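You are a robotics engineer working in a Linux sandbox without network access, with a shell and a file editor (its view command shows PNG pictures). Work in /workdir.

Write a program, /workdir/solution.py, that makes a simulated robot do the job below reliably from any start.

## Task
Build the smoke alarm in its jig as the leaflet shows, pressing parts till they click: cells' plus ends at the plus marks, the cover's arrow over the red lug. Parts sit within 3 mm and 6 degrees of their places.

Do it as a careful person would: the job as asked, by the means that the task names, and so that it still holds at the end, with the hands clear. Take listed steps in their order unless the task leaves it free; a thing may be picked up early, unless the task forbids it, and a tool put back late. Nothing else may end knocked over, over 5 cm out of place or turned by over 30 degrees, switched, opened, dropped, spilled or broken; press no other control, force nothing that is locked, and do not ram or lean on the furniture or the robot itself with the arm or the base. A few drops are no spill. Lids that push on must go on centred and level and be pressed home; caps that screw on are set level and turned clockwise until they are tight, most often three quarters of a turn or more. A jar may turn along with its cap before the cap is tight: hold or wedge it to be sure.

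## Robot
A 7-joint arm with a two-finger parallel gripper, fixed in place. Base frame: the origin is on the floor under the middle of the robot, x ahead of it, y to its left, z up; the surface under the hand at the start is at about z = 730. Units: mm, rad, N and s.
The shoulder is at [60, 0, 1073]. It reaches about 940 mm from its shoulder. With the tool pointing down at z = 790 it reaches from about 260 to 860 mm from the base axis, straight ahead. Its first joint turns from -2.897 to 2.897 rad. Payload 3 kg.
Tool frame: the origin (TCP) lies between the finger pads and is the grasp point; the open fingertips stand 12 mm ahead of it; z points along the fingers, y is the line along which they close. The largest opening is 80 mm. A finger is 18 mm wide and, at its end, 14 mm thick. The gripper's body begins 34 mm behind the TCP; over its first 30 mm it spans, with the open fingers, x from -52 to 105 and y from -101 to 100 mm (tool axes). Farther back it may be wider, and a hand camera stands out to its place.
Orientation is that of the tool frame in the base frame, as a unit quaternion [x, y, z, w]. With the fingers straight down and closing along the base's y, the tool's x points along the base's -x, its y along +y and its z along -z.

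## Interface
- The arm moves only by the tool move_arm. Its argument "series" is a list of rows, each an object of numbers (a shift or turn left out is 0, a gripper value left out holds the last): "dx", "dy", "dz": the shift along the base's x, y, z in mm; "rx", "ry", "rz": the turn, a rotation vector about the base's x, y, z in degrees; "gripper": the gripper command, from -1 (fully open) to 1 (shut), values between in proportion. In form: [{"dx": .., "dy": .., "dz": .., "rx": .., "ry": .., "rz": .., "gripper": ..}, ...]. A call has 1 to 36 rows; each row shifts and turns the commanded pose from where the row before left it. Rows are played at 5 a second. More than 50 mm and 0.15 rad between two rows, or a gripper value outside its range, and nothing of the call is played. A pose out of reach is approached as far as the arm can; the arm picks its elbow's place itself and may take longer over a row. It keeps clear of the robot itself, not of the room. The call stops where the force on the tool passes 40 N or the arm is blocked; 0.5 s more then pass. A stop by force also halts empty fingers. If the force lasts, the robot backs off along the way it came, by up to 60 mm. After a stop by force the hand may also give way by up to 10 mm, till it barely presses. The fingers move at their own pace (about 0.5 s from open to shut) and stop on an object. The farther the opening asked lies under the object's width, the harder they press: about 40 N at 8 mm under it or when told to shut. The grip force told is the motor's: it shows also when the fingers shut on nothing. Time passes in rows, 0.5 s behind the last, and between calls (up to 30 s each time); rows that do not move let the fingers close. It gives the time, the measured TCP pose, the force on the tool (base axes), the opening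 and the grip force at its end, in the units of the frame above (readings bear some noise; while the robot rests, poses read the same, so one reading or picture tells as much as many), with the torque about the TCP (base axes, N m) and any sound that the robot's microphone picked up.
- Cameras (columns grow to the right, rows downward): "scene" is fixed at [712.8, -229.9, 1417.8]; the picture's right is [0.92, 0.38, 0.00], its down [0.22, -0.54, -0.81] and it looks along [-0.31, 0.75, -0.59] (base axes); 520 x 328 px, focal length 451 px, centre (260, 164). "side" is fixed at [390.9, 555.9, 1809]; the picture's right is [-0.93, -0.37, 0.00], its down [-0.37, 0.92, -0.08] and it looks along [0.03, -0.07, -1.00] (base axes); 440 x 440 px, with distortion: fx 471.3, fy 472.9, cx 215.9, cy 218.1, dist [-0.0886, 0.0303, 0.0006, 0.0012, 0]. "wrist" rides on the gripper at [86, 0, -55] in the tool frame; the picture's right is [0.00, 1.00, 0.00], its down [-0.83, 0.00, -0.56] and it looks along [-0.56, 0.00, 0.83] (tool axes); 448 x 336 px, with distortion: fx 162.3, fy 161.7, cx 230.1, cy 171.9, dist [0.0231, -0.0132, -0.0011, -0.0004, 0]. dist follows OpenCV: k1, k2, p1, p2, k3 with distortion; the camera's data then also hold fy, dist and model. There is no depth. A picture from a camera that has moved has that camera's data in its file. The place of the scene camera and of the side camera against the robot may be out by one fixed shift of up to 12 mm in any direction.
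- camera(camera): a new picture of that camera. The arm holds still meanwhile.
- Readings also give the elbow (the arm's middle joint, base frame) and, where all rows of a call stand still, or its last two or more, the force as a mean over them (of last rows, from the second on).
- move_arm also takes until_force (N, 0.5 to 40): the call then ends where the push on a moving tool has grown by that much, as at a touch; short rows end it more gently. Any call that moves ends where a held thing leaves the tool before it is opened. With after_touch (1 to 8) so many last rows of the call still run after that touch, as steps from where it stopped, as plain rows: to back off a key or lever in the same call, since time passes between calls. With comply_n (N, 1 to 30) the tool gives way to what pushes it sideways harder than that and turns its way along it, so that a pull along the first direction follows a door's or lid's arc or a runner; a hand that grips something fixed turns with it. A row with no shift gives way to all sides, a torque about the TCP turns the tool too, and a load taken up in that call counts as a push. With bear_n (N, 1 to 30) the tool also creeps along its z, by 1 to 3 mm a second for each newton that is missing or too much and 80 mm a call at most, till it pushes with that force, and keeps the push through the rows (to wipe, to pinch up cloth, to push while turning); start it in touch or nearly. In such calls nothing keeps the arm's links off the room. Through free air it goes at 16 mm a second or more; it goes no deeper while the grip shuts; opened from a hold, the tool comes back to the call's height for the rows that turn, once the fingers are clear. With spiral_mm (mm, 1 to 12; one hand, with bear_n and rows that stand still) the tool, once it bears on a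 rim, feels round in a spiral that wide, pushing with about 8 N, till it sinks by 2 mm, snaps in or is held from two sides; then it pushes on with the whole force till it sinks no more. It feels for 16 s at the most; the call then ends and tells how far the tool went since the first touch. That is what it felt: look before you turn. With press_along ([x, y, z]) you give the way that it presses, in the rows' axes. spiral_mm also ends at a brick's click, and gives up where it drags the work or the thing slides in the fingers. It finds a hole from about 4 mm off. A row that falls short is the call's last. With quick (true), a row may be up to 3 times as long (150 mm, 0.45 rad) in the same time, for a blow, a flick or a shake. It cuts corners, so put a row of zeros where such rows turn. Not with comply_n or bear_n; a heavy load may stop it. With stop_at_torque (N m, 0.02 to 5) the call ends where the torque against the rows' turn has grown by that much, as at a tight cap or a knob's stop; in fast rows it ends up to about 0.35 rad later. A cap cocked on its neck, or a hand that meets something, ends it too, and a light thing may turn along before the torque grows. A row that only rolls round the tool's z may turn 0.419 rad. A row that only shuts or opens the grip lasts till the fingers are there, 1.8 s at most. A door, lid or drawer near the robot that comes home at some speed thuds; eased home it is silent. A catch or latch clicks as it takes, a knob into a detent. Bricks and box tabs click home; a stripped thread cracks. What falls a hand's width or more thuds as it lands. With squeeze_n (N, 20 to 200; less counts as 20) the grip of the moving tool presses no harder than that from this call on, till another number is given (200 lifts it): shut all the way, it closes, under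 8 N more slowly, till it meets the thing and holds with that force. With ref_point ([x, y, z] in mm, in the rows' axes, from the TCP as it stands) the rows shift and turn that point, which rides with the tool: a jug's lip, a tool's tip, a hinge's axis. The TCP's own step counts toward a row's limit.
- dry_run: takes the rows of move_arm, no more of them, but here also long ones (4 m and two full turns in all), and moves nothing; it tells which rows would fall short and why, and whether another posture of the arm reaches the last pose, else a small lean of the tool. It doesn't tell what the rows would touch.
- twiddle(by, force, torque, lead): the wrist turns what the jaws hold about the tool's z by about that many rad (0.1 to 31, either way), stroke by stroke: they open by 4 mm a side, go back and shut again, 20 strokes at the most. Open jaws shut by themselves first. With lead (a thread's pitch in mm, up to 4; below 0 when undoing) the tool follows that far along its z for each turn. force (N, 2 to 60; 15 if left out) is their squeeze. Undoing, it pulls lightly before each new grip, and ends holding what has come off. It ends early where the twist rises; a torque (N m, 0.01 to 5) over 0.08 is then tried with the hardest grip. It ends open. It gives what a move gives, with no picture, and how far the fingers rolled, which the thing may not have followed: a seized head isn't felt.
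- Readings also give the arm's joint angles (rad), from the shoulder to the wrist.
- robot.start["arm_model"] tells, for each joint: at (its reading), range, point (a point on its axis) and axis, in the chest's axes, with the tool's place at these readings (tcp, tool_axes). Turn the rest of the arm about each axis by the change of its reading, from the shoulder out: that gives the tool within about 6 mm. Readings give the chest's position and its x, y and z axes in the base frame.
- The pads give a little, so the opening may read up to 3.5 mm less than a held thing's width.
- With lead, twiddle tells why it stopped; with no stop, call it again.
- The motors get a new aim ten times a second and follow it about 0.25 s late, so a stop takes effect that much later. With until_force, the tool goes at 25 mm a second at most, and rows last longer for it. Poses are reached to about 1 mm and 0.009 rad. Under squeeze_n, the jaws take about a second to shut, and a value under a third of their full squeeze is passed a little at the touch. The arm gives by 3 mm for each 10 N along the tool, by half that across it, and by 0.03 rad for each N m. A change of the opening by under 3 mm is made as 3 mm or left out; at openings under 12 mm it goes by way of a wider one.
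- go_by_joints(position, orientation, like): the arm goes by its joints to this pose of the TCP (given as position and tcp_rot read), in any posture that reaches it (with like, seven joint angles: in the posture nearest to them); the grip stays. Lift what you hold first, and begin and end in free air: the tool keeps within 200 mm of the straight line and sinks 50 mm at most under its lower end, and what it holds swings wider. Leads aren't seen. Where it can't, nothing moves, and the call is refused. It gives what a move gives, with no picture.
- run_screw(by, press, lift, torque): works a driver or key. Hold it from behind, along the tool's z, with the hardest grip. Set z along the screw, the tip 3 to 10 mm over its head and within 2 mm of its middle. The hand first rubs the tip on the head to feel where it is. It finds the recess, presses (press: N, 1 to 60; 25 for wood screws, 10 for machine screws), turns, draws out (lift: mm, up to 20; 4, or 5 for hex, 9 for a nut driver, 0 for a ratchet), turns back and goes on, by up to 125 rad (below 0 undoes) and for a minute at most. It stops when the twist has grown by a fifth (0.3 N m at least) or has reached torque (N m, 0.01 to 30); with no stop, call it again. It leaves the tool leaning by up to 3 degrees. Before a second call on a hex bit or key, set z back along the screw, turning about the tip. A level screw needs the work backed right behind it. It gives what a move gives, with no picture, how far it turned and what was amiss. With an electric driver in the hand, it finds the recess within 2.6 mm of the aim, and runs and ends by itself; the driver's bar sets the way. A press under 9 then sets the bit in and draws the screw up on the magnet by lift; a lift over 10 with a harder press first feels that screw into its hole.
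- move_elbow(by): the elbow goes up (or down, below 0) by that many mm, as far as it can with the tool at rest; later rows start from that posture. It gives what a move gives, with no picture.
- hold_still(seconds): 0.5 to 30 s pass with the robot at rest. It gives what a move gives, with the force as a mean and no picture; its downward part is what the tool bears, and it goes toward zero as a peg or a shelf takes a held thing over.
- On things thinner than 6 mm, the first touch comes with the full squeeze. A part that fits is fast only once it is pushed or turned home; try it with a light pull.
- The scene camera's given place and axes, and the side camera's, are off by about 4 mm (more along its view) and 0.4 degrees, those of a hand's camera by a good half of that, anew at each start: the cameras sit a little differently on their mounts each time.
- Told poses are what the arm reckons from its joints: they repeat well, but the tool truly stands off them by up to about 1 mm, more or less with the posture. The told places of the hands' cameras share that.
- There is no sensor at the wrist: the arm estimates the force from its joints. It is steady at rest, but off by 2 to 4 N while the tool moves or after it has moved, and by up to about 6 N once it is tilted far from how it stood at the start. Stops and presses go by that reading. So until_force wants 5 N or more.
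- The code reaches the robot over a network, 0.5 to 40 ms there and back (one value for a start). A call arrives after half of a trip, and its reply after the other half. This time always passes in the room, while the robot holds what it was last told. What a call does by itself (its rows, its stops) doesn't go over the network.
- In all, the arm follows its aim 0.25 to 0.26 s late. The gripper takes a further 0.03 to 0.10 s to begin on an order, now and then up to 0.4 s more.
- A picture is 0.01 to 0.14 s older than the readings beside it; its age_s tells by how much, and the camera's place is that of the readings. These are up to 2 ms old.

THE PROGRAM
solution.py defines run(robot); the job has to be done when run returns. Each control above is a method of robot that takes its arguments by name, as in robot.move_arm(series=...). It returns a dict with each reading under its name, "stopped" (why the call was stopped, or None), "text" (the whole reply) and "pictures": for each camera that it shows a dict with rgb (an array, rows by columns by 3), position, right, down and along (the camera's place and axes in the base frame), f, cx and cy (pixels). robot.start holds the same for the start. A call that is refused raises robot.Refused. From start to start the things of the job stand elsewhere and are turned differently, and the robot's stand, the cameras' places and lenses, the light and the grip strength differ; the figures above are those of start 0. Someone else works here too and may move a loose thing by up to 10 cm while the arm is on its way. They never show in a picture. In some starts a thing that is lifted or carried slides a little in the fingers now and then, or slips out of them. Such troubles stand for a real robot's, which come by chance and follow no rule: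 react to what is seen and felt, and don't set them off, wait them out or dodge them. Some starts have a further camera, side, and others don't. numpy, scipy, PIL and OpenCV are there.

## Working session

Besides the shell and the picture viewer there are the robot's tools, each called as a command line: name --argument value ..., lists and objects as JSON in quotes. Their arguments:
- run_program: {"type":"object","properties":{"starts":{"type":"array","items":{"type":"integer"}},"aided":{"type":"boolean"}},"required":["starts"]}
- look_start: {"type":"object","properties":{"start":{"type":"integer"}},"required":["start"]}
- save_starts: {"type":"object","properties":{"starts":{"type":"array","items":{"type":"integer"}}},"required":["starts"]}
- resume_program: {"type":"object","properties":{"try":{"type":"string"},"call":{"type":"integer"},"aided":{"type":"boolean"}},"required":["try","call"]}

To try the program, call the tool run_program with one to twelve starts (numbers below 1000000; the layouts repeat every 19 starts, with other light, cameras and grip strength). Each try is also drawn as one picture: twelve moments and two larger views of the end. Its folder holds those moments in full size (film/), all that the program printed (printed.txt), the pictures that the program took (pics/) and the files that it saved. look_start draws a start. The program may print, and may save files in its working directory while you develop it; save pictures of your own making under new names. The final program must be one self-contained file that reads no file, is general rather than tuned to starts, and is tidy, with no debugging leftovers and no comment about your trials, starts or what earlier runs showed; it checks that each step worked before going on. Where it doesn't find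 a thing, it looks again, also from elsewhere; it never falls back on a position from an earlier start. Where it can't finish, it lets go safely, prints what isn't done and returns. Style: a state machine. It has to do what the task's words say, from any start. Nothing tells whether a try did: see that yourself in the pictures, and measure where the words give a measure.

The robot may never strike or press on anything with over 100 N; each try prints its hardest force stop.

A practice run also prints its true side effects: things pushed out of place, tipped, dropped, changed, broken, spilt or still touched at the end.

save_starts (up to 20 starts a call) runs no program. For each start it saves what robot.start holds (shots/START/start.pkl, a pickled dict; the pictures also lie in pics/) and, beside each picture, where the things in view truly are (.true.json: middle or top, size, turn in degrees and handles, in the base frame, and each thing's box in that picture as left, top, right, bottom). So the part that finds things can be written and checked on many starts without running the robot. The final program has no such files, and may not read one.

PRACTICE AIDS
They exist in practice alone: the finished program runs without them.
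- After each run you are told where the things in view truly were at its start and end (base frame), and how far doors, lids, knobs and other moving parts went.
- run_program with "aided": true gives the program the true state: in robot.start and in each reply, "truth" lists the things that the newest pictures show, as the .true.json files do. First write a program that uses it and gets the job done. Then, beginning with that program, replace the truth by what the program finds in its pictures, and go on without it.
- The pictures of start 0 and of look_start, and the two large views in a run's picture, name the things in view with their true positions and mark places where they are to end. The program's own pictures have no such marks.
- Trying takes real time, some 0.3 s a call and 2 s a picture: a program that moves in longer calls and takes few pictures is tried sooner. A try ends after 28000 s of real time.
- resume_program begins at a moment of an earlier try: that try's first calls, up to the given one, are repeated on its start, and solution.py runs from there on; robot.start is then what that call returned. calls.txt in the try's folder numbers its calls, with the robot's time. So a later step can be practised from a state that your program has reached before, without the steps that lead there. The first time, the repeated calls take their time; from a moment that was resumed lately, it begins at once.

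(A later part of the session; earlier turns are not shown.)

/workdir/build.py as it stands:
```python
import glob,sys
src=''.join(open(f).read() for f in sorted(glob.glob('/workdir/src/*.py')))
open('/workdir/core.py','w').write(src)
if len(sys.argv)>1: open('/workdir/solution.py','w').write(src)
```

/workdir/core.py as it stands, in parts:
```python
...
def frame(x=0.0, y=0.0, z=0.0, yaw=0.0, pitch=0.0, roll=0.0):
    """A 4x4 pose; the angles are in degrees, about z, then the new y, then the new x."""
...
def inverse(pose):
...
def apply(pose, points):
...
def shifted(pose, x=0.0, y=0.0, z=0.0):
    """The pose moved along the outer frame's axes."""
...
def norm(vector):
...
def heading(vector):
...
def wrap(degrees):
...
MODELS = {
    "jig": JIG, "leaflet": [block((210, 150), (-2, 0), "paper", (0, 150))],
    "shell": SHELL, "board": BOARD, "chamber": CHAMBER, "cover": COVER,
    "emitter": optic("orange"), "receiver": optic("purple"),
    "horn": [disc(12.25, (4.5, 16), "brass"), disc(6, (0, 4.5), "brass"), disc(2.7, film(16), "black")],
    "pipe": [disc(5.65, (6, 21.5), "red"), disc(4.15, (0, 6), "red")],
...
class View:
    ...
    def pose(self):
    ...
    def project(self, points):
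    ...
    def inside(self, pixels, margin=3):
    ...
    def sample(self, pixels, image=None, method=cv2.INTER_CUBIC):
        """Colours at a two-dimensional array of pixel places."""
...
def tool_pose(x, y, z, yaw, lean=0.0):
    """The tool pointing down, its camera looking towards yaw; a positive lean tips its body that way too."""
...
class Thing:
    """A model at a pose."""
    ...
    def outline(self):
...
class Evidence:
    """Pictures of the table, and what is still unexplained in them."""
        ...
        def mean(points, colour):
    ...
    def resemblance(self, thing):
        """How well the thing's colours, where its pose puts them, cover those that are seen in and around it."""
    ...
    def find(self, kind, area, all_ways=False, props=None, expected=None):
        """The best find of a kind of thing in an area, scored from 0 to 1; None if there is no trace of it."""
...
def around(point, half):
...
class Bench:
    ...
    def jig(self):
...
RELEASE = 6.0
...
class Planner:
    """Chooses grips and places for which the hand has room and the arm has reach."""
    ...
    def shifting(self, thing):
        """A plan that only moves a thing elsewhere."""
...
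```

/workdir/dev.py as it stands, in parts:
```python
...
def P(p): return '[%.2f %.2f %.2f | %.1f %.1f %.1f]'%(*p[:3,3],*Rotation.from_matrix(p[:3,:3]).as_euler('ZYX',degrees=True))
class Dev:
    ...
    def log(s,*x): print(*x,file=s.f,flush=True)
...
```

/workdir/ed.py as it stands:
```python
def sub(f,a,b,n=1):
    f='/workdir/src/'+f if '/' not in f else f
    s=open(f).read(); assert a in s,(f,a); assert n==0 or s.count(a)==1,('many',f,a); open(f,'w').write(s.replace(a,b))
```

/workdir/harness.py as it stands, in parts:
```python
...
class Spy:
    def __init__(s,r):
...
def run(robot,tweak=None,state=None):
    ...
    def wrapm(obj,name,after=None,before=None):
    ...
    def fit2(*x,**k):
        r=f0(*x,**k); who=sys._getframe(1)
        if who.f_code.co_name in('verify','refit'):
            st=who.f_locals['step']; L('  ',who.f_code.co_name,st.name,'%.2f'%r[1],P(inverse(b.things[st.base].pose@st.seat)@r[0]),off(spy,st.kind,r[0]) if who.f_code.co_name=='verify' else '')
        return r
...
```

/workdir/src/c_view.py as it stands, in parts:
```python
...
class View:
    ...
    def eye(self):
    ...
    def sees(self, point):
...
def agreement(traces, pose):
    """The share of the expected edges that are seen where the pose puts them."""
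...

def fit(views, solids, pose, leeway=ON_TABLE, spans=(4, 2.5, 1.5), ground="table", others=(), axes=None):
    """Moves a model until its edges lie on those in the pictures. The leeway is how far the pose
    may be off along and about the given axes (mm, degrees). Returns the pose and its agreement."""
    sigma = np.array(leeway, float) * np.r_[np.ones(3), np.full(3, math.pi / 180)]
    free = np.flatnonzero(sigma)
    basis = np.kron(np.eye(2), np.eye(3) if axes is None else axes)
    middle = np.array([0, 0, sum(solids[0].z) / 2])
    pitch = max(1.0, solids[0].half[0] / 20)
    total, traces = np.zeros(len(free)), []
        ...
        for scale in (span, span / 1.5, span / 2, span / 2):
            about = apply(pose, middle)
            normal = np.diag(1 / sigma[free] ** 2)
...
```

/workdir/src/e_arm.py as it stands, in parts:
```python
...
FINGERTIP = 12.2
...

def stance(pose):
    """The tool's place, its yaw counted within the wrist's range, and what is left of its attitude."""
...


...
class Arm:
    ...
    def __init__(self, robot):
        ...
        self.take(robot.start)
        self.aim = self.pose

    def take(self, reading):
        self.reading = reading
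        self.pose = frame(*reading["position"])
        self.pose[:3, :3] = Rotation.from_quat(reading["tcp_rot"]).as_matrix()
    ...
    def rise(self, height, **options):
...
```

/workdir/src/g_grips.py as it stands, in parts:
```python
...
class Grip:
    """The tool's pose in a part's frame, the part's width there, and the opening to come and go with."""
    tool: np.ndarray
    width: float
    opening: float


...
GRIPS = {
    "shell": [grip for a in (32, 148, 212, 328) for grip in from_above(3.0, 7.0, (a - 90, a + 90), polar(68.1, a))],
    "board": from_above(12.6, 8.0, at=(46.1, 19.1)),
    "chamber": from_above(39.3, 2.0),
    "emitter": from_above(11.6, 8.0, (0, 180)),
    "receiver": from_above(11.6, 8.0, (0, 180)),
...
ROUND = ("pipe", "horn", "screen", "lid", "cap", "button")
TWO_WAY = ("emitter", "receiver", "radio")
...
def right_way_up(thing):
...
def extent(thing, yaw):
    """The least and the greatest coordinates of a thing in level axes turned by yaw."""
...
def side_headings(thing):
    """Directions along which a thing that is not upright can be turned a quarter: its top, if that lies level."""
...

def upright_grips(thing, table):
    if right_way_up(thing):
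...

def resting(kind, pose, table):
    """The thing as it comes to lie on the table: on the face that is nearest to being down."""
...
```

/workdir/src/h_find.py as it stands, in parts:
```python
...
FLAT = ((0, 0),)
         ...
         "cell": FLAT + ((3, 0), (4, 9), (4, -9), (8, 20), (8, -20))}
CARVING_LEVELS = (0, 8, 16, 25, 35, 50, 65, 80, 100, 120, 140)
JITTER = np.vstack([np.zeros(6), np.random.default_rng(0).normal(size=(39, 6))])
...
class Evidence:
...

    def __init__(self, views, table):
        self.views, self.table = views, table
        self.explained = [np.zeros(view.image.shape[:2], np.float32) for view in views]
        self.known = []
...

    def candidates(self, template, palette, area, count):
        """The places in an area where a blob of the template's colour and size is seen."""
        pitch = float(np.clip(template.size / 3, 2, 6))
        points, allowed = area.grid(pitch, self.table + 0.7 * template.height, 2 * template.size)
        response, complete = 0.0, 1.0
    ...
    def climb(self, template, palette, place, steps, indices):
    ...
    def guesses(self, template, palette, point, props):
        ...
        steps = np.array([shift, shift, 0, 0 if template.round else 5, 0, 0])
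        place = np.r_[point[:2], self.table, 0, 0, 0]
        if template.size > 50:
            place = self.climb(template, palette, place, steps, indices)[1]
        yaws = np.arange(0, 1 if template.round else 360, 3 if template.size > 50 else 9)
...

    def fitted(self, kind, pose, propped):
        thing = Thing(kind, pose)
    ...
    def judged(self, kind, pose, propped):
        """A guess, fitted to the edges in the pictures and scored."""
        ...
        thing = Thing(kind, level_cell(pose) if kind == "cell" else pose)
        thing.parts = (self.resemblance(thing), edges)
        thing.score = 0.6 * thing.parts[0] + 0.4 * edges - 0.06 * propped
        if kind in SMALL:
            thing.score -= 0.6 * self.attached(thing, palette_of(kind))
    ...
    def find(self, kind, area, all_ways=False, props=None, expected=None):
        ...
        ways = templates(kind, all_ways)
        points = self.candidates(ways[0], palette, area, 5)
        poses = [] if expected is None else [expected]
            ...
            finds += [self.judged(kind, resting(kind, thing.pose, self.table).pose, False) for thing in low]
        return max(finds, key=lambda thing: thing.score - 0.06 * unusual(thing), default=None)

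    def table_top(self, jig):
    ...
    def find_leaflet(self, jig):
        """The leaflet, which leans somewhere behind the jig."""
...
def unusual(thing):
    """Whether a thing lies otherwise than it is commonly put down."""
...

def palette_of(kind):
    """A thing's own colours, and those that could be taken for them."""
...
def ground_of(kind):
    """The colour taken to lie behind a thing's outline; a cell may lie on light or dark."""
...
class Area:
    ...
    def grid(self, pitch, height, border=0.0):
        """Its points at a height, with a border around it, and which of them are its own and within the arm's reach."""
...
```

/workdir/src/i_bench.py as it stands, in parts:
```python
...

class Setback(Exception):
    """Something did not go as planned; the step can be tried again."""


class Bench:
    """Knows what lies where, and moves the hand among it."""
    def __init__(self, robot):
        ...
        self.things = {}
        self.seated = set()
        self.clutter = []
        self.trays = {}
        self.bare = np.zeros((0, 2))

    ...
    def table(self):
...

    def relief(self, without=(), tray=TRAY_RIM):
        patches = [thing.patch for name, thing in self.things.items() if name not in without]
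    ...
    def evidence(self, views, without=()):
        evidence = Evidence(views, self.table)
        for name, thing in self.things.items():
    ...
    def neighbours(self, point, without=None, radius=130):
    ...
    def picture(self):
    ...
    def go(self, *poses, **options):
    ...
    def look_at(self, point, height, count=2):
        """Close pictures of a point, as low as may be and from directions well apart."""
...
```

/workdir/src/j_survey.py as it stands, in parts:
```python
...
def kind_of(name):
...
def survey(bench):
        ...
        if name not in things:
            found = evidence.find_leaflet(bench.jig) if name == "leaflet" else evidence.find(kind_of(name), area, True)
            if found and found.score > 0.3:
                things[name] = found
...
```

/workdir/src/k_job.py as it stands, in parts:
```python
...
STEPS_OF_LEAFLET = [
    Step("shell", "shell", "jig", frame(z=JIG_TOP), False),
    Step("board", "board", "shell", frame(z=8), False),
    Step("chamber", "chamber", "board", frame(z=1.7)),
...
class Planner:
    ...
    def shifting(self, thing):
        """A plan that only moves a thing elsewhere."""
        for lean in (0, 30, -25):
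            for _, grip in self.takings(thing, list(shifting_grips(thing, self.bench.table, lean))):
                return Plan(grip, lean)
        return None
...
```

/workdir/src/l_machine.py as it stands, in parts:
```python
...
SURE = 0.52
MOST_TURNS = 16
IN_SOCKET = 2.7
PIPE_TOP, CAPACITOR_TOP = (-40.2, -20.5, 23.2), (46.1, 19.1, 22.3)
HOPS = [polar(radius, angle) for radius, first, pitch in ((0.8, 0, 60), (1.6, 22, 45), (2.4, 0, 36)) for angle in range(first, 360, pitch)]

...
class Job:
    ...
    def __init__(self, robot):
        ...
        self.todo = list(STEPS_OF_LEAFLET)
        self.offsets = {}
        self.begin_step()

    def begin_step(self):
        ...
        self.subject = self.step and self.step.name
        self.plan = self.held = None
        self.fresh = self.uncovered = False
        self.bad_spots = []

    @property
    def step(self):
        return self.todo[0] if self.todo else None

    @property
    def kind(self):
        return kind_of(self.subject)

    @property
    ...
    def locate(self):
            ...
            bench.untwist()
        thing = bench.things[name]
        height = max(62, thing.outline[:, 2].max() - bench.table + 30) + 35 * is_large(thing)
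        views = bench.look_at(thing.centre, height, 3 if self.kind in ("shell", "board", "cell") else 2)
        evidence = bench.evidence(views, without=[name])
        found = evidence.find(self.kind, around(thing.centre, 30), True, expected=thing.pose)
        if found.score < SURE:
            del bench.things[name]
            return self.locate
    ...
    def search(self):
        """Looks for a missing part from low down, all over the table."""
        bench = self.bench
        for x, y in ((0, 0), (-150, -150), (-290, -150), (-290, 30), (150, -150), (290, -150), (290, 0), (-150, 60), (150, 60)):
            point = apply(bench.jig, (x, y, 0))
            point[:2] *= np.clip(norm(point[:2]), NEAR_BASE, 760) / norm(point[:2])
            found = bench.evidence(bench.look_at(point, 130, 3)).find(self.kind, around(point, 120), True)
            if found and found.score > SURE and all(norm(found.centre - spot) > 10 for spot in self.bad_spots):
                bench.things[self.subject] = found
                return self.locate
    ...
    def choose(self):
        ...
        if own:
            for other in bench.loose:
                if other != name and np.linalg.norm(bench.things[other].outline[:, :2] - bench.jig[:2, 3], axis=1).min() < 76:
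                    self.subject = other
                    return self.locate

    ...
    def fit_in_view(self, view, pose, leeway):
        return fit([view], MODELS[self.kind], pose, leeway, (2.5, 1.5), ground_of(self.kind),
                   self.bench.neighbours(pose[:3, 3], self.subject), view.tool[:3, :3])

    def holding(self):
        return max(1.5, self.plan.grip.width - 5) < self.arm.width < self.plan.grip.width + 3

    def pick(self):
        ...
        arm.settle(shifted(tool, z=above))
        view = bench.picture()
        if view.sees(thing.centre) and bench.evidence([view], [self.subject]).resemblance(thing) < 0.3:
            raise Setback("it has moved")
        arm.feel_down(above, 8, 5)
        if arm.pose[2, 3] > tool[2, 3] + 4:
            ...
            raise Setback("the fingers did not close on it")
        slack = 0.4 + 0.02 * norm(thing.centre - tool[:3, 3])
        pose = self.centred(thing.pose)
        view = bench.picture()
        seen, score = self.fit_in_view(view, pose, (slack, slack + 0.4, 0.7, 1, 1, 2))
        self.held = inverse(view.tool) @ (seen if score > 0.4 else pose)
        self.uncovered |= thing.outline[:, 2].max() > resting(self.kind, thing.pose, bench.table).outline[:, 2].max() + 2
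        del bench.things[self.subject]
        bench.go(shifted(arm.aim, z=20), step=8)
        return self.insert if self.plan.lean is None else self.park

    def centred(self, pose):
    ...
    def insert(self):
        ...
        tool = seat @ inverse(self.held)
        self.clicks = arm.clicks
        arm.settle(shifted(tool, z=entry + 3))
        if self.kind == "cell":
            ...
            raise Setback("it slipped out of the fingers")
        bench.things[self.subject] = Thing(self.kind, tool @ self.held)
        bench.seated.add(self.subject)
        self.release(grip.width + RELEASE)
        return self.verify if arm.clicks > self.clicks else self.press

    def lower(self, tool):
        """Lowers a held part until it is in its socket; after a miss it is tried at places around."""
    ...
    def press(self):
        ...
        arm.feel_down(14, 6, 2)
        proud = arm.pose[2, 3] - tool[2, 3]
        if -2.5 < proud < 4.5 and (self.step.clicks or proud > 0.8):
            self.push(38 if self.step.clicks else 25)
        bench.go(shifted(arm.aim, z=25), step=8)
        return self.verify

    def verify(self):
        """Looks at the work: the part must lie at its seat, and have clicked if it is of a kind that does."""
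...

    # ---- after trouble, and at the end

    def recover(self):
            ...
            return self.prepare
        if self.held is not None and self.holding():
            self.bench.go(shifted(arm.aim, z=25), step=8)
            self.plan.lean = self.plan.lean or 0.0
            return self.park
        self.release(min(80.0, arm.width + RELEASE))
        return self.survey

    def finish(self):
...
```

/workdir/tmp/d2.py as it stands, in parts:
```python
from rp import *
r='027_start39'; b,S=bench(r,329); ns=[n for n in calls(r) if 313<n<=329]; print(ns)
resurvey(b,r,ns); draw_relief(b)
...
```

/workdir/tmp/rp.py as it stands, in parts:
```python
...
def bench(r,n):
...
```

View /workdir/tmp/a.png

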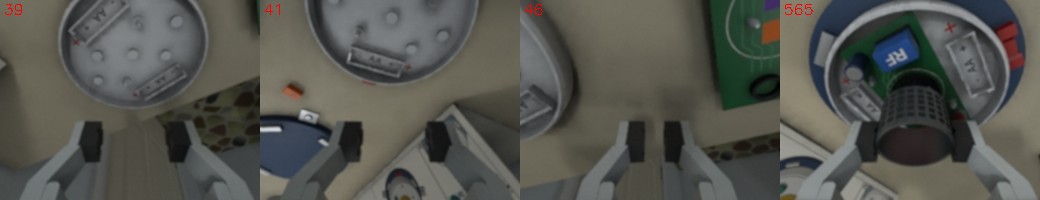

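```bash
cd /workdir; export OMP_NUM_THREADS=1; grep -h "verify shell\|verify board\|verify screen" runs/02[67]*/log.txt | cut -c1-120; cat > tmp/d3.py <<'E'
from rp import *
import ds
def redness(views,pose):
    spots=apply(pose,[[(x+dx,-76.5+dy,15.8) for x in (-13,13) for dx in (-3,0,3) for dy in (-3,0,3)]])
    t=0
    for v in views:
        px=v.project(spots); c=v.sample(px); t+=np.mean(np.clip(np.log((c[...,0]+.05)/(c[...,1]+.05)),0,1)*v.inside(px))
    return t/len(views)
for r in ('027_start42','027_start40','027_start39'):
    C=calls(r); ov=view(r,C[1]); b,S=bench(r,19)
    seen=Evidence([ov],730.).find('jig',around(b.jig[:3,3],120)); print(r,P(seen.pose),seen.score,seen.parts)
    print([round(redness([ov],seen.pose@frame(yaw=a)),2) for a in range(0,360,60)])
    E=Evidence([ov],730.); print([round(E.resemblance(Thing('jig',seen.pose@frame(yaw=a))),2) for a in range(0,360,60)])
    V=[view(r,n,80,b.mount) for n in C[2:8]]
    print([round(redness(V,b.jig@frame(yaw=a)),2) for a in range(0,360,60)])
E
cd tmp; python3 d3.py
```

```text
71    verify shell 0.86 [-0.88 -0.04 0.16 | 1.4 -0.5 0.1] truth d[-4.4 -4.6 -0. ] yaw -44.0 tilt 0 z[740.0, 756.0]
107    verify board 0.80 [0.31 0.21 0.26 | 0.4 0.3 -0.2] truth d[-0.9 -0.1 -0.7] yaw -44.0 tilt 0 z[748.0, 767.0]
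535    verify screen 0.77 [-1.44 0.67 0.88 | 58.6 -0.6 -0.1] truth d[-0.4 -0.7 -1.8] yaw -141.0 tilt 0 z[750.0, 777.0]
71    verify shell 0.95 [-0.76 0.13 -0.00 | -0.0 -0.4 -0.0] truth d[-4.2 -2.7  0.4] yaw -45.0 tilt 0 z[740.0, 756.0]
108    verify board 0.79 [0.14 0.49 0.00 | 0.4 -0.0 0.1] truth d[-0.7  1.2 -0.6] yaw -45.0 tilt 0 z[748.0, 767.0]
103    verify shell 0.89 [0.19 -1.72 2.83 | -0.8 0.7 -1.8] truth d[-4.9 -2.9  0.6] yaw -48.0 tilt 2 z[740.0, 762.0]
139    verify board 0.77 [0.60 0.41 -0.02 | -0.3 0.0 -0.1] truth d[-1.1  0.1 -0.4] yaw -45.0 tilt 0 z[748.0, 767.0]
621    verify screen 0.86 [0.35 1.26 2.33 | 75.0 -0.9 0.3] truth d[-1.1  0.6 -2.4] yaw -175.0 tilt 0 z[750.0, 777.0]
64    verify shell 0.96 [-0.83 0.38 -0.16 | -0.5 -0.0 0.4] truth d[-2.9 -4.   0.6] yaw -45.0 tilt 0 z[740.0, 756.0]
146    verify board 0.78 [-0.19 0.03 -0.29 | -0.3 -0.1 0.5] truth d[ 0.7  0.  -0.2] yaw -46.0 tilt 0 z[748.0, 767.0]
669    verify screen 0.81 [-0.76 0.74 1.80 | 76.2 -2.1 0.6] truth d[ 0.2 -0.7 -1.8] yaw -87.0 tilt 0 z[750.0, 777.0]
73    verify shell 0.85 [-0.29 -1.20 2.70 | 0.9 -0.5 -1.7] truth d[3.1 3.6 0.7] yaw 134.0 tilt 2 z[740.0, 762.0]
112    verify board 0.74 [-1.45 -0.31 2.85 | -2.6 0.2 -1.5] truth d[-0.2 -0.2  0.4] yaw 132.0 tilt 2 z[749.0, 770.0]
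027_start42 [486.65 497.92 730.00 | 134.8 0.0 0.0] 0.6340072962842325 (0.7121405524832287, 0.5168074119857381)
[np.float32(0.0), np.float32(0.0), np.float32(0.0), np.float32(0.77), np.float32(0.0), np.float32(0.0)]
[0.71, 0.67, 0.66, 0.82, 0.66, 0.67]
[np.float32(0.0), np.float32(0.0), np.float32(0.0), np.float32(0.71), np.float32(0.0), np.float32(0.0)]
027_start40 [445.08 530.75 730.00 | -45.2 0.0 0.0] 0.8543224985187722 (0.8248801145448457, 0.898486074479662)
[np.float32(0.87), np.float32(0.0), np.float32(0.0), np.float32(0.0), np.float32(0.0), np.float32(0.0)]
[0.82, 0.67, 0.67, 0.72, 0.68, 0.67]
[np.float32(0.85), np.float32(0.0), np.float32(0.0), np.float32(0.0), np.float32(0.0), np.float32(0.0)]
027_start39 [518.56 388.92 730.00 | -45.1 0.0 0.0] 0.819341957791976 (0.8307359946221561, 0.8022509025467058)
[np.float32(0.79), np.float32(0.0), np.float32(0.0), np.float32(0.0), np.float32(0.0), np.float32(0.0)]
[0.83, 0.67, 0.67, 0.72, 0.67, 0.66]
[np.float32(0.88), np.float32(0.0), np.float32(0.0), np.float32(0.0), np.float32(0.0), np.float32(0.0)]
```

```bash
cd /workdir; awk '$1>=74 && $1<=139' runs/027_start40/log.txt | cut -c1-140 | grep -v "LOCATE\|CHOOSE"; python3 pc.py 027_start40 80-103 0 0 448 336 1
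```

```text
74    [346.17 727.60 730.10 | 52.6 0.0 0.0] 0.92 truth d[ 2.8 -2.6  0.4] yaw 52.0 tilt 0 z[730.0, 746.0]
74    lean None w 3.0
74 PICK shell t122 p31 q3 -0.3
82    feel False z 749.8 dz 749.8 F [-0.  0. -0.]
85    hand 0.68 [ 0.9 -0.  -0.3] [ 0.7 -0.3 -0. ] w 2.8 truth d[ 3.5 -3.7  0.1] yaw 50.0 tilt 0 z[730.0, 747.0]
86 INSERT shell t136 p33 q3 0.1
88    hand 0.79 [ 0.1 -0.1  0.2] [ 0.6 -0.4 -0. ] w 2.8 truth d[-6.4 -3.   1.3] yaw -47.0 tilt 0 z[758.0, 776.0]
95    feel False z 759.9 dz -1.3 F [-1. -0.  4.]
98 PRESS shell t150 p34 q3 -0.2
98 VERIFY shell t150 p34 q3 -0.2
103    refit shell 0.35 [-0.88 -0.48 0.00 | 0.1 0.0 0.0] 
103    verify shell 0.89 [0.19 -1.72 2.83 | -0.8 0.7 -1.8] truth d[-4.9 -2.9  0.6] yaw -48.0 tilt 2 z[740.0, 762.0]
103 >> shell: seated
109    [193.71 633.68 740.73 | -49.0 0.3 0.1] 0.71 truth d[-1.7  0.3  0.1] yaw -49.0 tilt 0 z[741.0, 760.0]
109    lean None w 12.6
109 PICK board t168 p39 q3 -0.3
118    feel False z 760.7 dz -0.5 F [-2. -0.  2.]
121    hand 0.79 [-0.3 -0.4 -0.4] [-0.   0.2 -0.6] w 11.4 truth d[-0.8 -0.1 -0.4] yaw -48.0 tilt 0 z[741.0, 760.0]
122 INSERT board t184 p41 q3 0.1
124    hand 0.67 [ 0. -0. -0.] [-0.2  0.   0.1] w 11.4 truth d[-0.9  0.1  0.1] yaw -45.0 tilt 0 z[767.0, 787.0]
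131    feel False z 768.1 dz 0.1 F [-2. -2.  5.]
134 PRESS board t197 p42 q3 0.1
134 VERIFY board t197 p42 q3 0.1
139    refit shell 0.92 [0.52 0.38 0.00 | 0.4 0.0 0.0] 
139    refit board 0.77 [0.59 0.41 0.00 | -0.3 0.0 0.0] 
139    verify board 0.77 [0.60 0.41 -0.02 | -0.3 0.0 -0.1] truth d[-1.1  0.1 -0.4] yaw -45.0 tilt 0 z[748.0, 767.0]
139 >> board: seated
139 SURVEY chamber t204 p44 q3 -0.3
```

View /workdir/tmp/a.png

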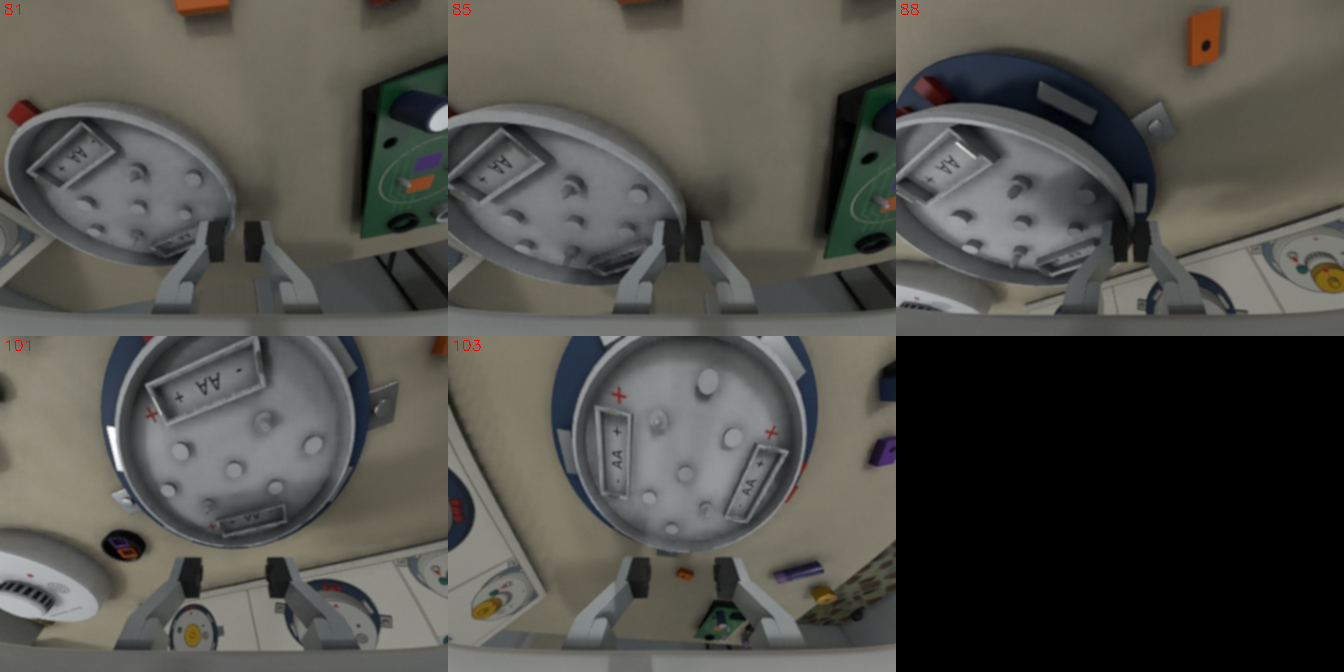

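```bash
cd /workdir; python3 - <<'E'
from ed import sub
# --- fit with pivot
sub('c_view.py','''ground="table", others=(), axes=None):
    """Moves a model until its edges lie on those in the pictures. The leeway is how far the pose
    may be off along and about the given axes (mm, degrees). Returns the pose and its agreement."""''','''ground="table", others=(), tool=None):
    """Moves a model until its edges lie on those in the pictures. The leeway is how far the pose may be off
    (mm, degrees) along and about the base's axes, or those of a tool that holds it. Returns the pose and its agreement."""''')
sub('c_view.py','''np.eye(3) if axes is None else axes)
    middle = np.array([0, 0, sum(solids[0].z) / 2])
''','''np.eye(3) if tool is None else tool[:3, :3])
    pivot = np.array([0, 0, sum(solids[0].z) / 2]) if tool is None else apply(inverse(pose), tool[:3, 3])
''')
sub('c_view.py',"about = apply(pose, middle)","about = apply(pose, pivot)")
# --- slips end any move
sub('i_bench.py','''class Setback(Exception):
    """Something did not go as planned; the step can be tried again."""


''','')
sub('e_arm.py','''def stance(pose):''','''class Setback(Exception):
    """Something did not go as planned; the step can be tried again."""


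def stance(pose):''')
sub('e_arm.py','''                self.aim = self.pose
                return False
''','''                self.aim = self.pose
                if "left the tool" in self.stopped:
                    raise Setback("it slipped out of the fingers")
                return False
''')
# --- grips
sub('g_grips.py','''    """The tool's pose in a part's frame, the part's width there, and the opening to come and go with."""
    tool: np.ndarray
    width: float
    opening: float
''','''    """The tool's pose in a part's frame, the part's width there, the opening to come and go with,
    and how much further the fingers may close."""
    tool: np.ndarray
    width: float
    opening: float
    play: float = 5.0
''')
s=open('src/g_grips.py').read()
a=s.index('def upright_grips'); b=s.index('def resting')
s=s[:a]+'''def upright_grips(thing, table, skew):
    """Grips from above, square to a thing or askew by some degrees."""
    if right_way_up(thing) and not skew:
        yield from GRIPS[thing.kind]
    if right_way_up(thing) and not skew and thing.kind != "cell":
        return
    for turn in {quarter + side * skew for quarter in (0, 90, 180, 270) for side in (-1, 1)}:
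        yaw = side_headings(thing)[0] + turn
        low, high = extent(thing, yaw)
        width, middle = high[1] - low[1], (low + high) / 2
        for along, tips in itertools.product((0, -6, 6), (-5, -1.5)) if width < 68 else ():
            place = apply(frame(yaw=yaw), (middle[0] + along, middle[1], max(table + 1.5, middle[2] + tips) + FINGERTIP))
            yield Grip(inverse(thing.pose) @ tool_pose(*place, yaw), width, width + 7, width - 4)


def shifting_grips(thing, table, lean, skew):
    """Grips, with the tool upright or leaning, by which a thing can be moved as it lies."""
    sink = FINGERTIP * (math.cos(math.radians(lean)) - 1) + 9 * abs(math.sin(math.radians(lean)))
    for grip in upright_grips(thing, table, skew):
        yield replace(grip, tool=grip.tool @ frame(z=-sink, pitch=lean))


'''+s[b:]
open('src/g_grips.py','w').write(s)
sub('k_job.py','''        for lean in (0, 30, -25):
            for _, grip in self.takings(thing, list(shifting_grips(thing, self.bench.table, lean))):
''','''        for skew, lean in itertools.product((0, 10, 20, 30), (0, 30, -25)):
            for _, grip in self.takings(thing, list(shifting_grips(thing, self.bench.table, lean, skew))):
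''')
# --- finder
sub('h_find.py','''CARVING_LEVELS =''','''RED_MARKS = {"jig": ((-13, -76.5, 15.8), (13, -76.5, 15.8)), "shell": ((-3, -74.4, 5.2), (3, -74.4, 5.2)),
             "cover": ((0, -59.9, 29.3), (-40, -20.5, 29.3))}
CARVING_LEVELS =''')
sub('h_find.py','''    def __init__(self, views, table):
        self.views, self.table = views, table
''','''    def __init__(self, views, table, decoys=()):
        self.views, self.table, self.decoys = views, table, decoys
''')
sub('h_find.py','''    def candidates(self, template, palette, area, count):
        """The places in an area where a blob of the template's colour and size is seen."""''','''    def candidates(self, template, palette, area, lift, count=5):
        """The places in an area where a blob of the template's colour and size is seen."""''')
sub('h_find.py',"area.grid(pitch, self.table + 0.7 * template.height","area.grid(pitch, self.table + lift + 0.7 * template.height")
sub('h_find.py',"place = np.r_[point[:2], self.table, 0, 0, 0]\n        if template.size > 50:\n            place = self.climb(template, palette, place, steps, indices)[1]",
"place = np.r_[point[:2], self.table + props[0][0], 0, 0, 0]\n        if template.size > 50:\n            place = self.climb(template, palette, place, steps, indices)[1]\n        place[2] = self.table")
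sub('h_find.py','''    def fitted(self, kind''','''    def turned_to_marks(self, kind, pose):
        """The pose of a round thing, turned so that its red marks lie where most red is seen."""
        poses = [pose @ frame(yaw=yaw) for yaw in range(0, 360, 2)]
        points = np.array([apply(turned, RED_MARKS[kind]) for turned in poses])
        red = self.seen(points, "red", palette_of(kind), range(len(self.views))).mean(1)
        return poses[ndimage.gaussian_filter1d(red, 1.5, mode="wrap").argmax()]

    def fitted(self, kind''')
sub('h_find.py','''        thing.parts = (self.resemblance(thing), edges)
        thing.score = 0.6 * thing.parts[0] + 0.4 * edges - 0.06 * propped
''','''        thing.score = 0.6 * self.resemblance(thing) + 0.4 * edges - 0.06 * propped
''')
sub('h_find.py',"points = self.candidates(ways[0], palette, area, 5)","points = self.candidates(ways[0], palette, area, props[0][0])")
sub('h_find.py','''        return max(finds, key=lambda thing: thing.score - 0.06 * unusual(thing), default=None)
''','''        if kind in RED_MARKS and finds:
            finds.append(self.judged(kind, self.turned_to_marks(kind, best_of(finds).pose), props != FLAT))
        return best_of(thing for thing in finds if not any(
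            decoy.kind == kind and norm(decoy.centre - thing.centre) < 25 for decoy in self.decoys))

    def find_raised(self, kind, area, top, expected=None):
        """The best find of a thing that may have fallen on others, which stand up to a top."""
        finds = [self.find(kind, area, True, ((lift, 0), (lift + 3, 12), (lift + 3, -12)), expected)
                 for lift in range(10, round(top - self.table) + 1, 11)]
        return best_of(finds + [self.find(kind, area, True)])
''')
sub('h_find.py','''def palette_of(kind):''','''def best_of(finds):
    return max((thing for thing in finds if thing), key=lambda thing: thing.score - 0.06 * unusual(thing), default=None)


def palette_of(kind):''')
# --- bench
sub('i_bench.py','''        self.seated = set()
''','''        self.seated = set()
        self.handled = set()
        self.decoys = []
''')
sub('i_bench.py',"Evidence(views, self.table)","Evidence(views, self.table, self.decoys)")
sub('i_bench.py','''    def relief(self, without''','''    @property
    def work_top(self):
        return max(self.things[name].outline[:, 2].max() for name in self.seated | {"jig"})

    def over_jig(self, thing, radius):
        return np.linalg.norm(thing.outline[:, :2] - self.jig[:2, 3], axis=1).min() < radius

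    def relief(self, without''')
sub('j_survey.py',"""            found = evidence.find_leaflet(bench.jig) if name == "leaflet" else evidence.find(kind_of(name), area, True)
""","""            found = (evidence.find_leaflet(bench.jig) if name == "leaflet"
                     else evidence.find(kind_of(name), area, name in bench.handled))
""")
# --- machine
M='l_machine.py'
sub(M,'''        self.offsets = {}
        self.begin_step()''','''        self.offsets = {}
        self.stirred = False
        self.begin_step()''')
sub(M,"        self.plan = self.held = None\n","        self.plan = self.held = self.proud = None\n")
sub(M,'''        thing = bench.things[name]
        height = max(62''','''        if self.stirred:
            self.look_at_work()
        thing = bench.things[name]
        height = max(62''')
sub(M,'''        views = bench.look_at(thing.centre, height, 3 if self.kind in ("shell", "board", "cell") else 2)
        evidence = bench.evidence(views, without=[name])
        found = evidence.find(self.kind, around(thing.centre, 30), True, expected=thing.pose)
        if found.score < SURE:
''','''        raised = bench.over_jig(thing, 84)
        views = bench.look_at(thing.centre, height, 3 if raised or self.kind in ("shell", "board", "cell") else 2)
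        evidence, area = bench.evidence(views, without=[name]), around(thing.centre, 30)
        found = (evidence.find_raised(self.kind, area, bench.work_top, thing.pose) if raised
                 else evidence.find(self.kind, area, name in bench.handled or unusual(thing), expected=thing.pose))
        if not found or found.score < SURE:
''')
sub(M,'''        """Looks for a missing part from low down, all over the table."""
        bench = self.bench
        for x, y in ((0, 0), (-150''','''        """Looks for a missing part from low down: on the work first, then all over the table."""
        bench = self.bench
        for x, y in ((0, 0), (-150''')
sub(M,'''            found = bench.evidence(bench.look_at(point, 130, 3)).find(self.kind, around(point, 120), True)
            if found and found.score > SURE and all(norm(found.centre - spot) > 10 for spot in self.bad_spots):
''','''            evidence, area = bench.evidence(bench.look_at(point, 130, 3)), around(point, 120)
            found = evidence.find(self.kind, area, True) if x or y else evidence.find_raised(self.kind, area, bench.work_top)
            if found and found.score > SURE:
''')
sub(M,'''        if own:
            for other in bench.loose:
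                if other != name and np.linalg.norm(bench.things[other].outline[:, :2] - bench.jig[:2, 3], axis=1).min() < 76:
''','''        if own and self.in_seat(thing.pose):
            bench.seated.add(name)
            return self.press
        if own:
            for other in bench.loose:
                if other != name and bench.over_jig(bench.things[other], 76):
''')
sub(M,"self.bench.neighbours(pose[:3, 3], self.subject), view.tool[:3, :3])","self.bench.neighbours(pose[:3, 3], self.subject), view.tool)")
sub(M,"return max(1.5, self.plan.grip.width - 5) < self.arm.width < self.plan.grip.width + 3","grip = self.plan.grip\n        return max(1.5, grip.width - grip.play) < self.arm.width < grip.width + 3")
sub(M,'''        view = bench.picture()
        if view.sees(thing.centre) and bench.evidence([view], [self.subject]).resemblance(thing) < 0.3:
            raise Setback("it has moved")
''','''        if self.has_moved(thing, bench.picture()):
            raise Setback("it has moved")
''')
sub(M,'''        slack = 0.4 + 0.02 * norm(thing.centre - tool[:3, 3])
        pose = self.centred(thing.pose)
        view = bench.picture()
        seen, score = self.fit_in_view(view, pose, (slack, slack + 0.4, 0.7, 1, 1, 2))
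''','''        bench.handled.add(self.subject)
        self.stirred |= bench.over_jig(thing, 76)
        pose = self.centred(thing.pose)
        view = bench.picture()
        seen, score = self.fit_in_view(view, pose, (0.5, 0.8, 0.7, 1, 1, 2.5))
''')
sub(M,'''        bench.go(shifted(arm.aim, z=20), step=8)
        return self.insert if self.plan.lean is None else self.park
''','''        if not arm.rise(20, step=5, until_force=16):
            bench.decoys.append(thing)
            self.held = None
            raise Setback("what the fingers hold does not come loose")
        return self.insert if self.plan.lean is None else self.park

    def has_moved(self, thing, view):
        if not view.sees(thing.centre):
            return False
        likeness = self.bench.evidence([view], [self.subject]).resemblance(thing)
        return likeness < 0.3 or likeness < 0.6 and self.fit_in_view(view, thing.pose, (1, 1, 0, 0, 0, 1))[1] < 0.25
''')
sub(M,"        self.clicks = arm.clicks\n        arm.settle","        self.stirred, self.proud = True, None\n        arm.settle")
sub(M,"        self.bad_spots = []\n","        self.bad_spots = []\n        self.arm.clicks = 0\n")
sub(M,"arm.clicks > self.clicks","arm.clicks",0)
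sub(M,'''        proud = arm.pose[2, 3] - tool[2, 3]
        if -2.5 < proud < 4.5 and (self.step.clicks or proud > 0.8):
            self.push(38 if self.step.clicks else 25)
''','''        self.stirred = True
        if -2.5 < arm.pose[2, 3] - tool[2, 3] < 4.5:
            self.push(38 if self.step.clicks else 20)
        self.proud = arm.pose[2, 3] - tool[2, 3]
''')
s=open('src/'+M).read()
a=s.index('    def verify'); b=s.index('    # ---- after trouble')
s=s[:a]+'''    def in_seat(self, pose):
        """Whether the step's part lies in its seat, at least ready to be pressed home."""
        kind, seat = self.step.kind, self.seat
        thing = Thing(kind, pose)
        off = thing.centre - Thing(kind, seat).centre
        lean = math.degrees(math.acos(np.clip(pose[:3, 2] @ seat[:3, 2], -1, 1)))
        turn = 0 if kind in ROUND + ("cell",) else wrap(heading(pose[:3, 0]) - heading(seat[:3, 0]))
        turn = wrap(2 * turn) / 2 if kind in TWO_WAY else turn
        level = off[2] < 1.5 and lean < 1.3 if kind in ("shell", "board") else off[2] < 4 and lean < 5
        return level and norm(off[:2]) < 2.5 and abs(turn) < 5

    def verify(self):
        """Looks at the work: the part must have clicked, or lie in its seat if it is of a kind that does not click."""
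        bench, step = self.bench, self.step
        self.offsets[step.name] = inverse(bench.things[step.base].pose) @ bench.things[step.name].pose
        views = self.look_at_work()
        thing = bench.things[step.name]
        seen, score = fit(views, thing.solids, thing.pose, (2, 2, 1.5, 2, 2, 3), ground=ground_of(step.kind),
                          others=bench.neighbours(thing.centre, step.name))
        in_place = score > 0.35 and self.in_seat(seen) and (self.proud is None or abs(self.proud) < 2.5)
        if self.arm.clicks if step.clicks else in_place:
            print(f"{step.name}: seated")
            self.todo.pop(0)
            uncovered = self.uncovered
            self.begin_step()
            return self.finish if not self.todo else self.survey if uncovered else self.locate
        self.turns += 2
        if in_place and self.turns < MOST_TURNS:
            return self.press
        print(f"{step.name}: it is not in its seat")
        bench.seated.remove(step.name)
        bench.things[step.name] = Thing(step.kind, seen)
        return self.locate

    def look_at_work(self):
        """Takes pictures of the work, and follows the small shifts of the parts that carry others."""
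        bench = self.bench
        views = bench.look_at(bench.jig[:3, 3], bench.work_top - bench.table + 45)
        bases = {step.base for step in self.todo}
        for step in STEPS_OF_LEAFLET:
            if step.name in bench.seated:
                base = bench.things[step.base].pose
                pose = base @ self.offsets[step.name]
                if step.name in bases:
                    seen, score = fit(views, MODELS[step.kind], pose, (1.5, 1.5, 0, 0, 0, 2), (3, 2, 1.5),
                                      others=bench.neighbours(pose[:3, 3], step.name))
                    pose = seen if score > 0.45 else pose
                self.offsets[step.name] = inverse(base) @ pose
                bench.things[step.name] = Thing(step.kind, pose)
        self.stirred = False
        return views

'''+s[b:]
open('src/'+M,'w').write(s)
sub('/workdir/harness.py',"('verify','refit')","('verify','look_at_work')")
sub('/workdir/harness.py',"L('  ',who.f_code.co_name,st.name","L('  ',who.f_code.co_name.replace('look_at_work','refit'),st.name")
sub('/workdir/harness.py',"    ref=[0]\n","    wrapm(job,'has_moved',lambda r,t,v:L('   moved',r,'%.2f'%(b.evidence([v],[job.subject]).resemblance(t) if v.sees(t.centre) else -1),'%.2f'%core.Job.fit_in_view(job,v,t.pose,(1,1,0,0,0,1))[1],off(spy,job.kind,t.pose)))\n    ref=[0]\n")
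E
python3 build.py; python3 -c "import core"; grep -n "seated.add\|seated.remove\|bench.seated" src/l_machine.py
```

```text
128:            bench.seated.add(name)
268:        bench.seated.add(self.subject)
359:        bench.seated.remove(step.name)
369:            if step.name in bench.seated:
```

```bash
cd /workdir; python3 - <<'E'
from ed import sub
M='l_machine.py'
sub(M,'''            bench.seated.add(name)
            return self.press
''','''            self.take_as_seated(thing.pose)
            return self.press
''')
sub(M,'''        bench.things[self.subject] = Thing(self.kind, tool @ self.held)
        bench.seated.add(self.subject)
''','''        self.take_as_seated(tool @ self.held)
''')
sub(M,'''    def lower(self, tool):''','''    def take_as_seated(self, pose):
        bench, step = self.bench, self.step
        bench.things[step.name] = Thing(step.kind, pose)
        bench.seated.add(step.name)
        self.offsets[step.name] = inverse(bench.things[step.base].pose) @ pose

    def lower(self, tool):''')
sub(M,'''        self.offsets[step.name] = inverse(bench.things[step.base].pose) @ bench.things[step.name].pose
        views = self.look_at_work()''','''        views = self.look_at_work()''')
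sub(M,'''        if not arm.rise(20, step=5, until_force=16):
            bench.decoys.append(thing)
            self.held = None
            raise Setback("what the fingers hold does not come loose")
''','''        if not self.lift():
            bench.decoys.append(thing)
            self.held = None
            raise Setback("what the fingers hold does not come loose")
''')
sub(M,'''    def has_moved(self''','''    def lift(self):
        return self.arm.rise(20, step=5, until_force=16)

    def has_moved(self''')
sub(M,'''        if self.held is not None and self.holding():
            self.bench.go(shifted(arm.aim, z=25), step=8)
            self.plan.lean = self.plan.lean or 0.0
            return self.park
        self.release(min(80.0, arm.width + RELEASE))
        return self.survey
''','''        if self.held is not None and self.holding() and self.lift():
            self.plan.lean = self.plan.lean or 0.0
            return self.park
        self.release(min(80.0, arm.width + RELEASE))
        return self.verify if self.step.name in self.bench.seated else self.survey
''')
sub(M,'''        bench = self.bench
        for x, y in ((0, 0), (-150, -150), (-290, -150), (-290, 30), (150, -150), (290, -150), (290, 0), (-150, 60), (150, 60)):
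''','''        bench, best = self.bench, None
        for x, y in SEARCH_POSTS:
''')
sub(M,'''            if found and found.score > SURE:
                bench.things[self.subject] = found
                return self.locate
        raise Setback("it is nowhere to be seen")
''','''            best = best_of((best, found))
            if best and best.score > 0.66:
                break
        if not best or best.score < SURE - 0.1:
            raise Setback("it is nowhere to be seen")
        bench.things[self.subject] = best
        return self.locate
''')
sub(M,"IN_SOCKET = 2.7\n","IN_SOCKET = 2.7\nSEARCH_POSTS = ((0, 0), (-150, 60), (-290, 30), (-290, -150), (-150, -150), (0, -170), (150, -150), (290, -150), (290, 0), (150, 60))\n")
E
python3 build.py; export OMP_NUM_THREADS=1; cd tmp; python3 d3.py 2>&1 | grep -v float32 | head; cat > d4.py <<'E'
from rp import *
r='027_start39'; b,S=bench(r,329); ns=[n for n in calls(r) if 313<n<=329]
resurvey(b,r,ns); t=b.things['pipe']
import time; t0=time.time(); p=Planner(b,STEPS_OF_LEAFLET[5],('pipe',)).shifting(t); print(time.time()-t0,p.lean,p.grip.width,P(inverse(b.jig)@t.pose@p.grip.tool))
E
python3 d4.py
```

```text
Traceback (most recent call last):
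  File "/workdir/tmp/d3.py", line 11, in <module>
    seen=Evidence([ov],730.).find('jig',around(b.jig[:3,3],120)); print(r,P(seen.pose),seen.score,seen.parts)
                                                                                                  ^^^^^^^^^^
AttributeError: 'Thing' object has no attribute 'parts'
0.08642172813415527 0 23.44097902448067 [-57.76 92.74 13.70 | -74.0 0.0 180.0]
```

```bash
cd /workdir/tmp; export OMP_NUM_THREADS=1; sed -i 's/,seen.parts//' d3.py; python3 d3.py 2>&1 | grep "^027"
```

```text
027_start42 [486.79 497.77 730.00 | -44.9 0.0 0.0] 0.7589726772873604
027_start40 [445.10 530.74 730.00 | -45.2 0.0 0.0] 0.8551433790791017
027_start39 [518.56 388.92 730.00 | -45.1 0.0 0.0] 0.819341957791976
```

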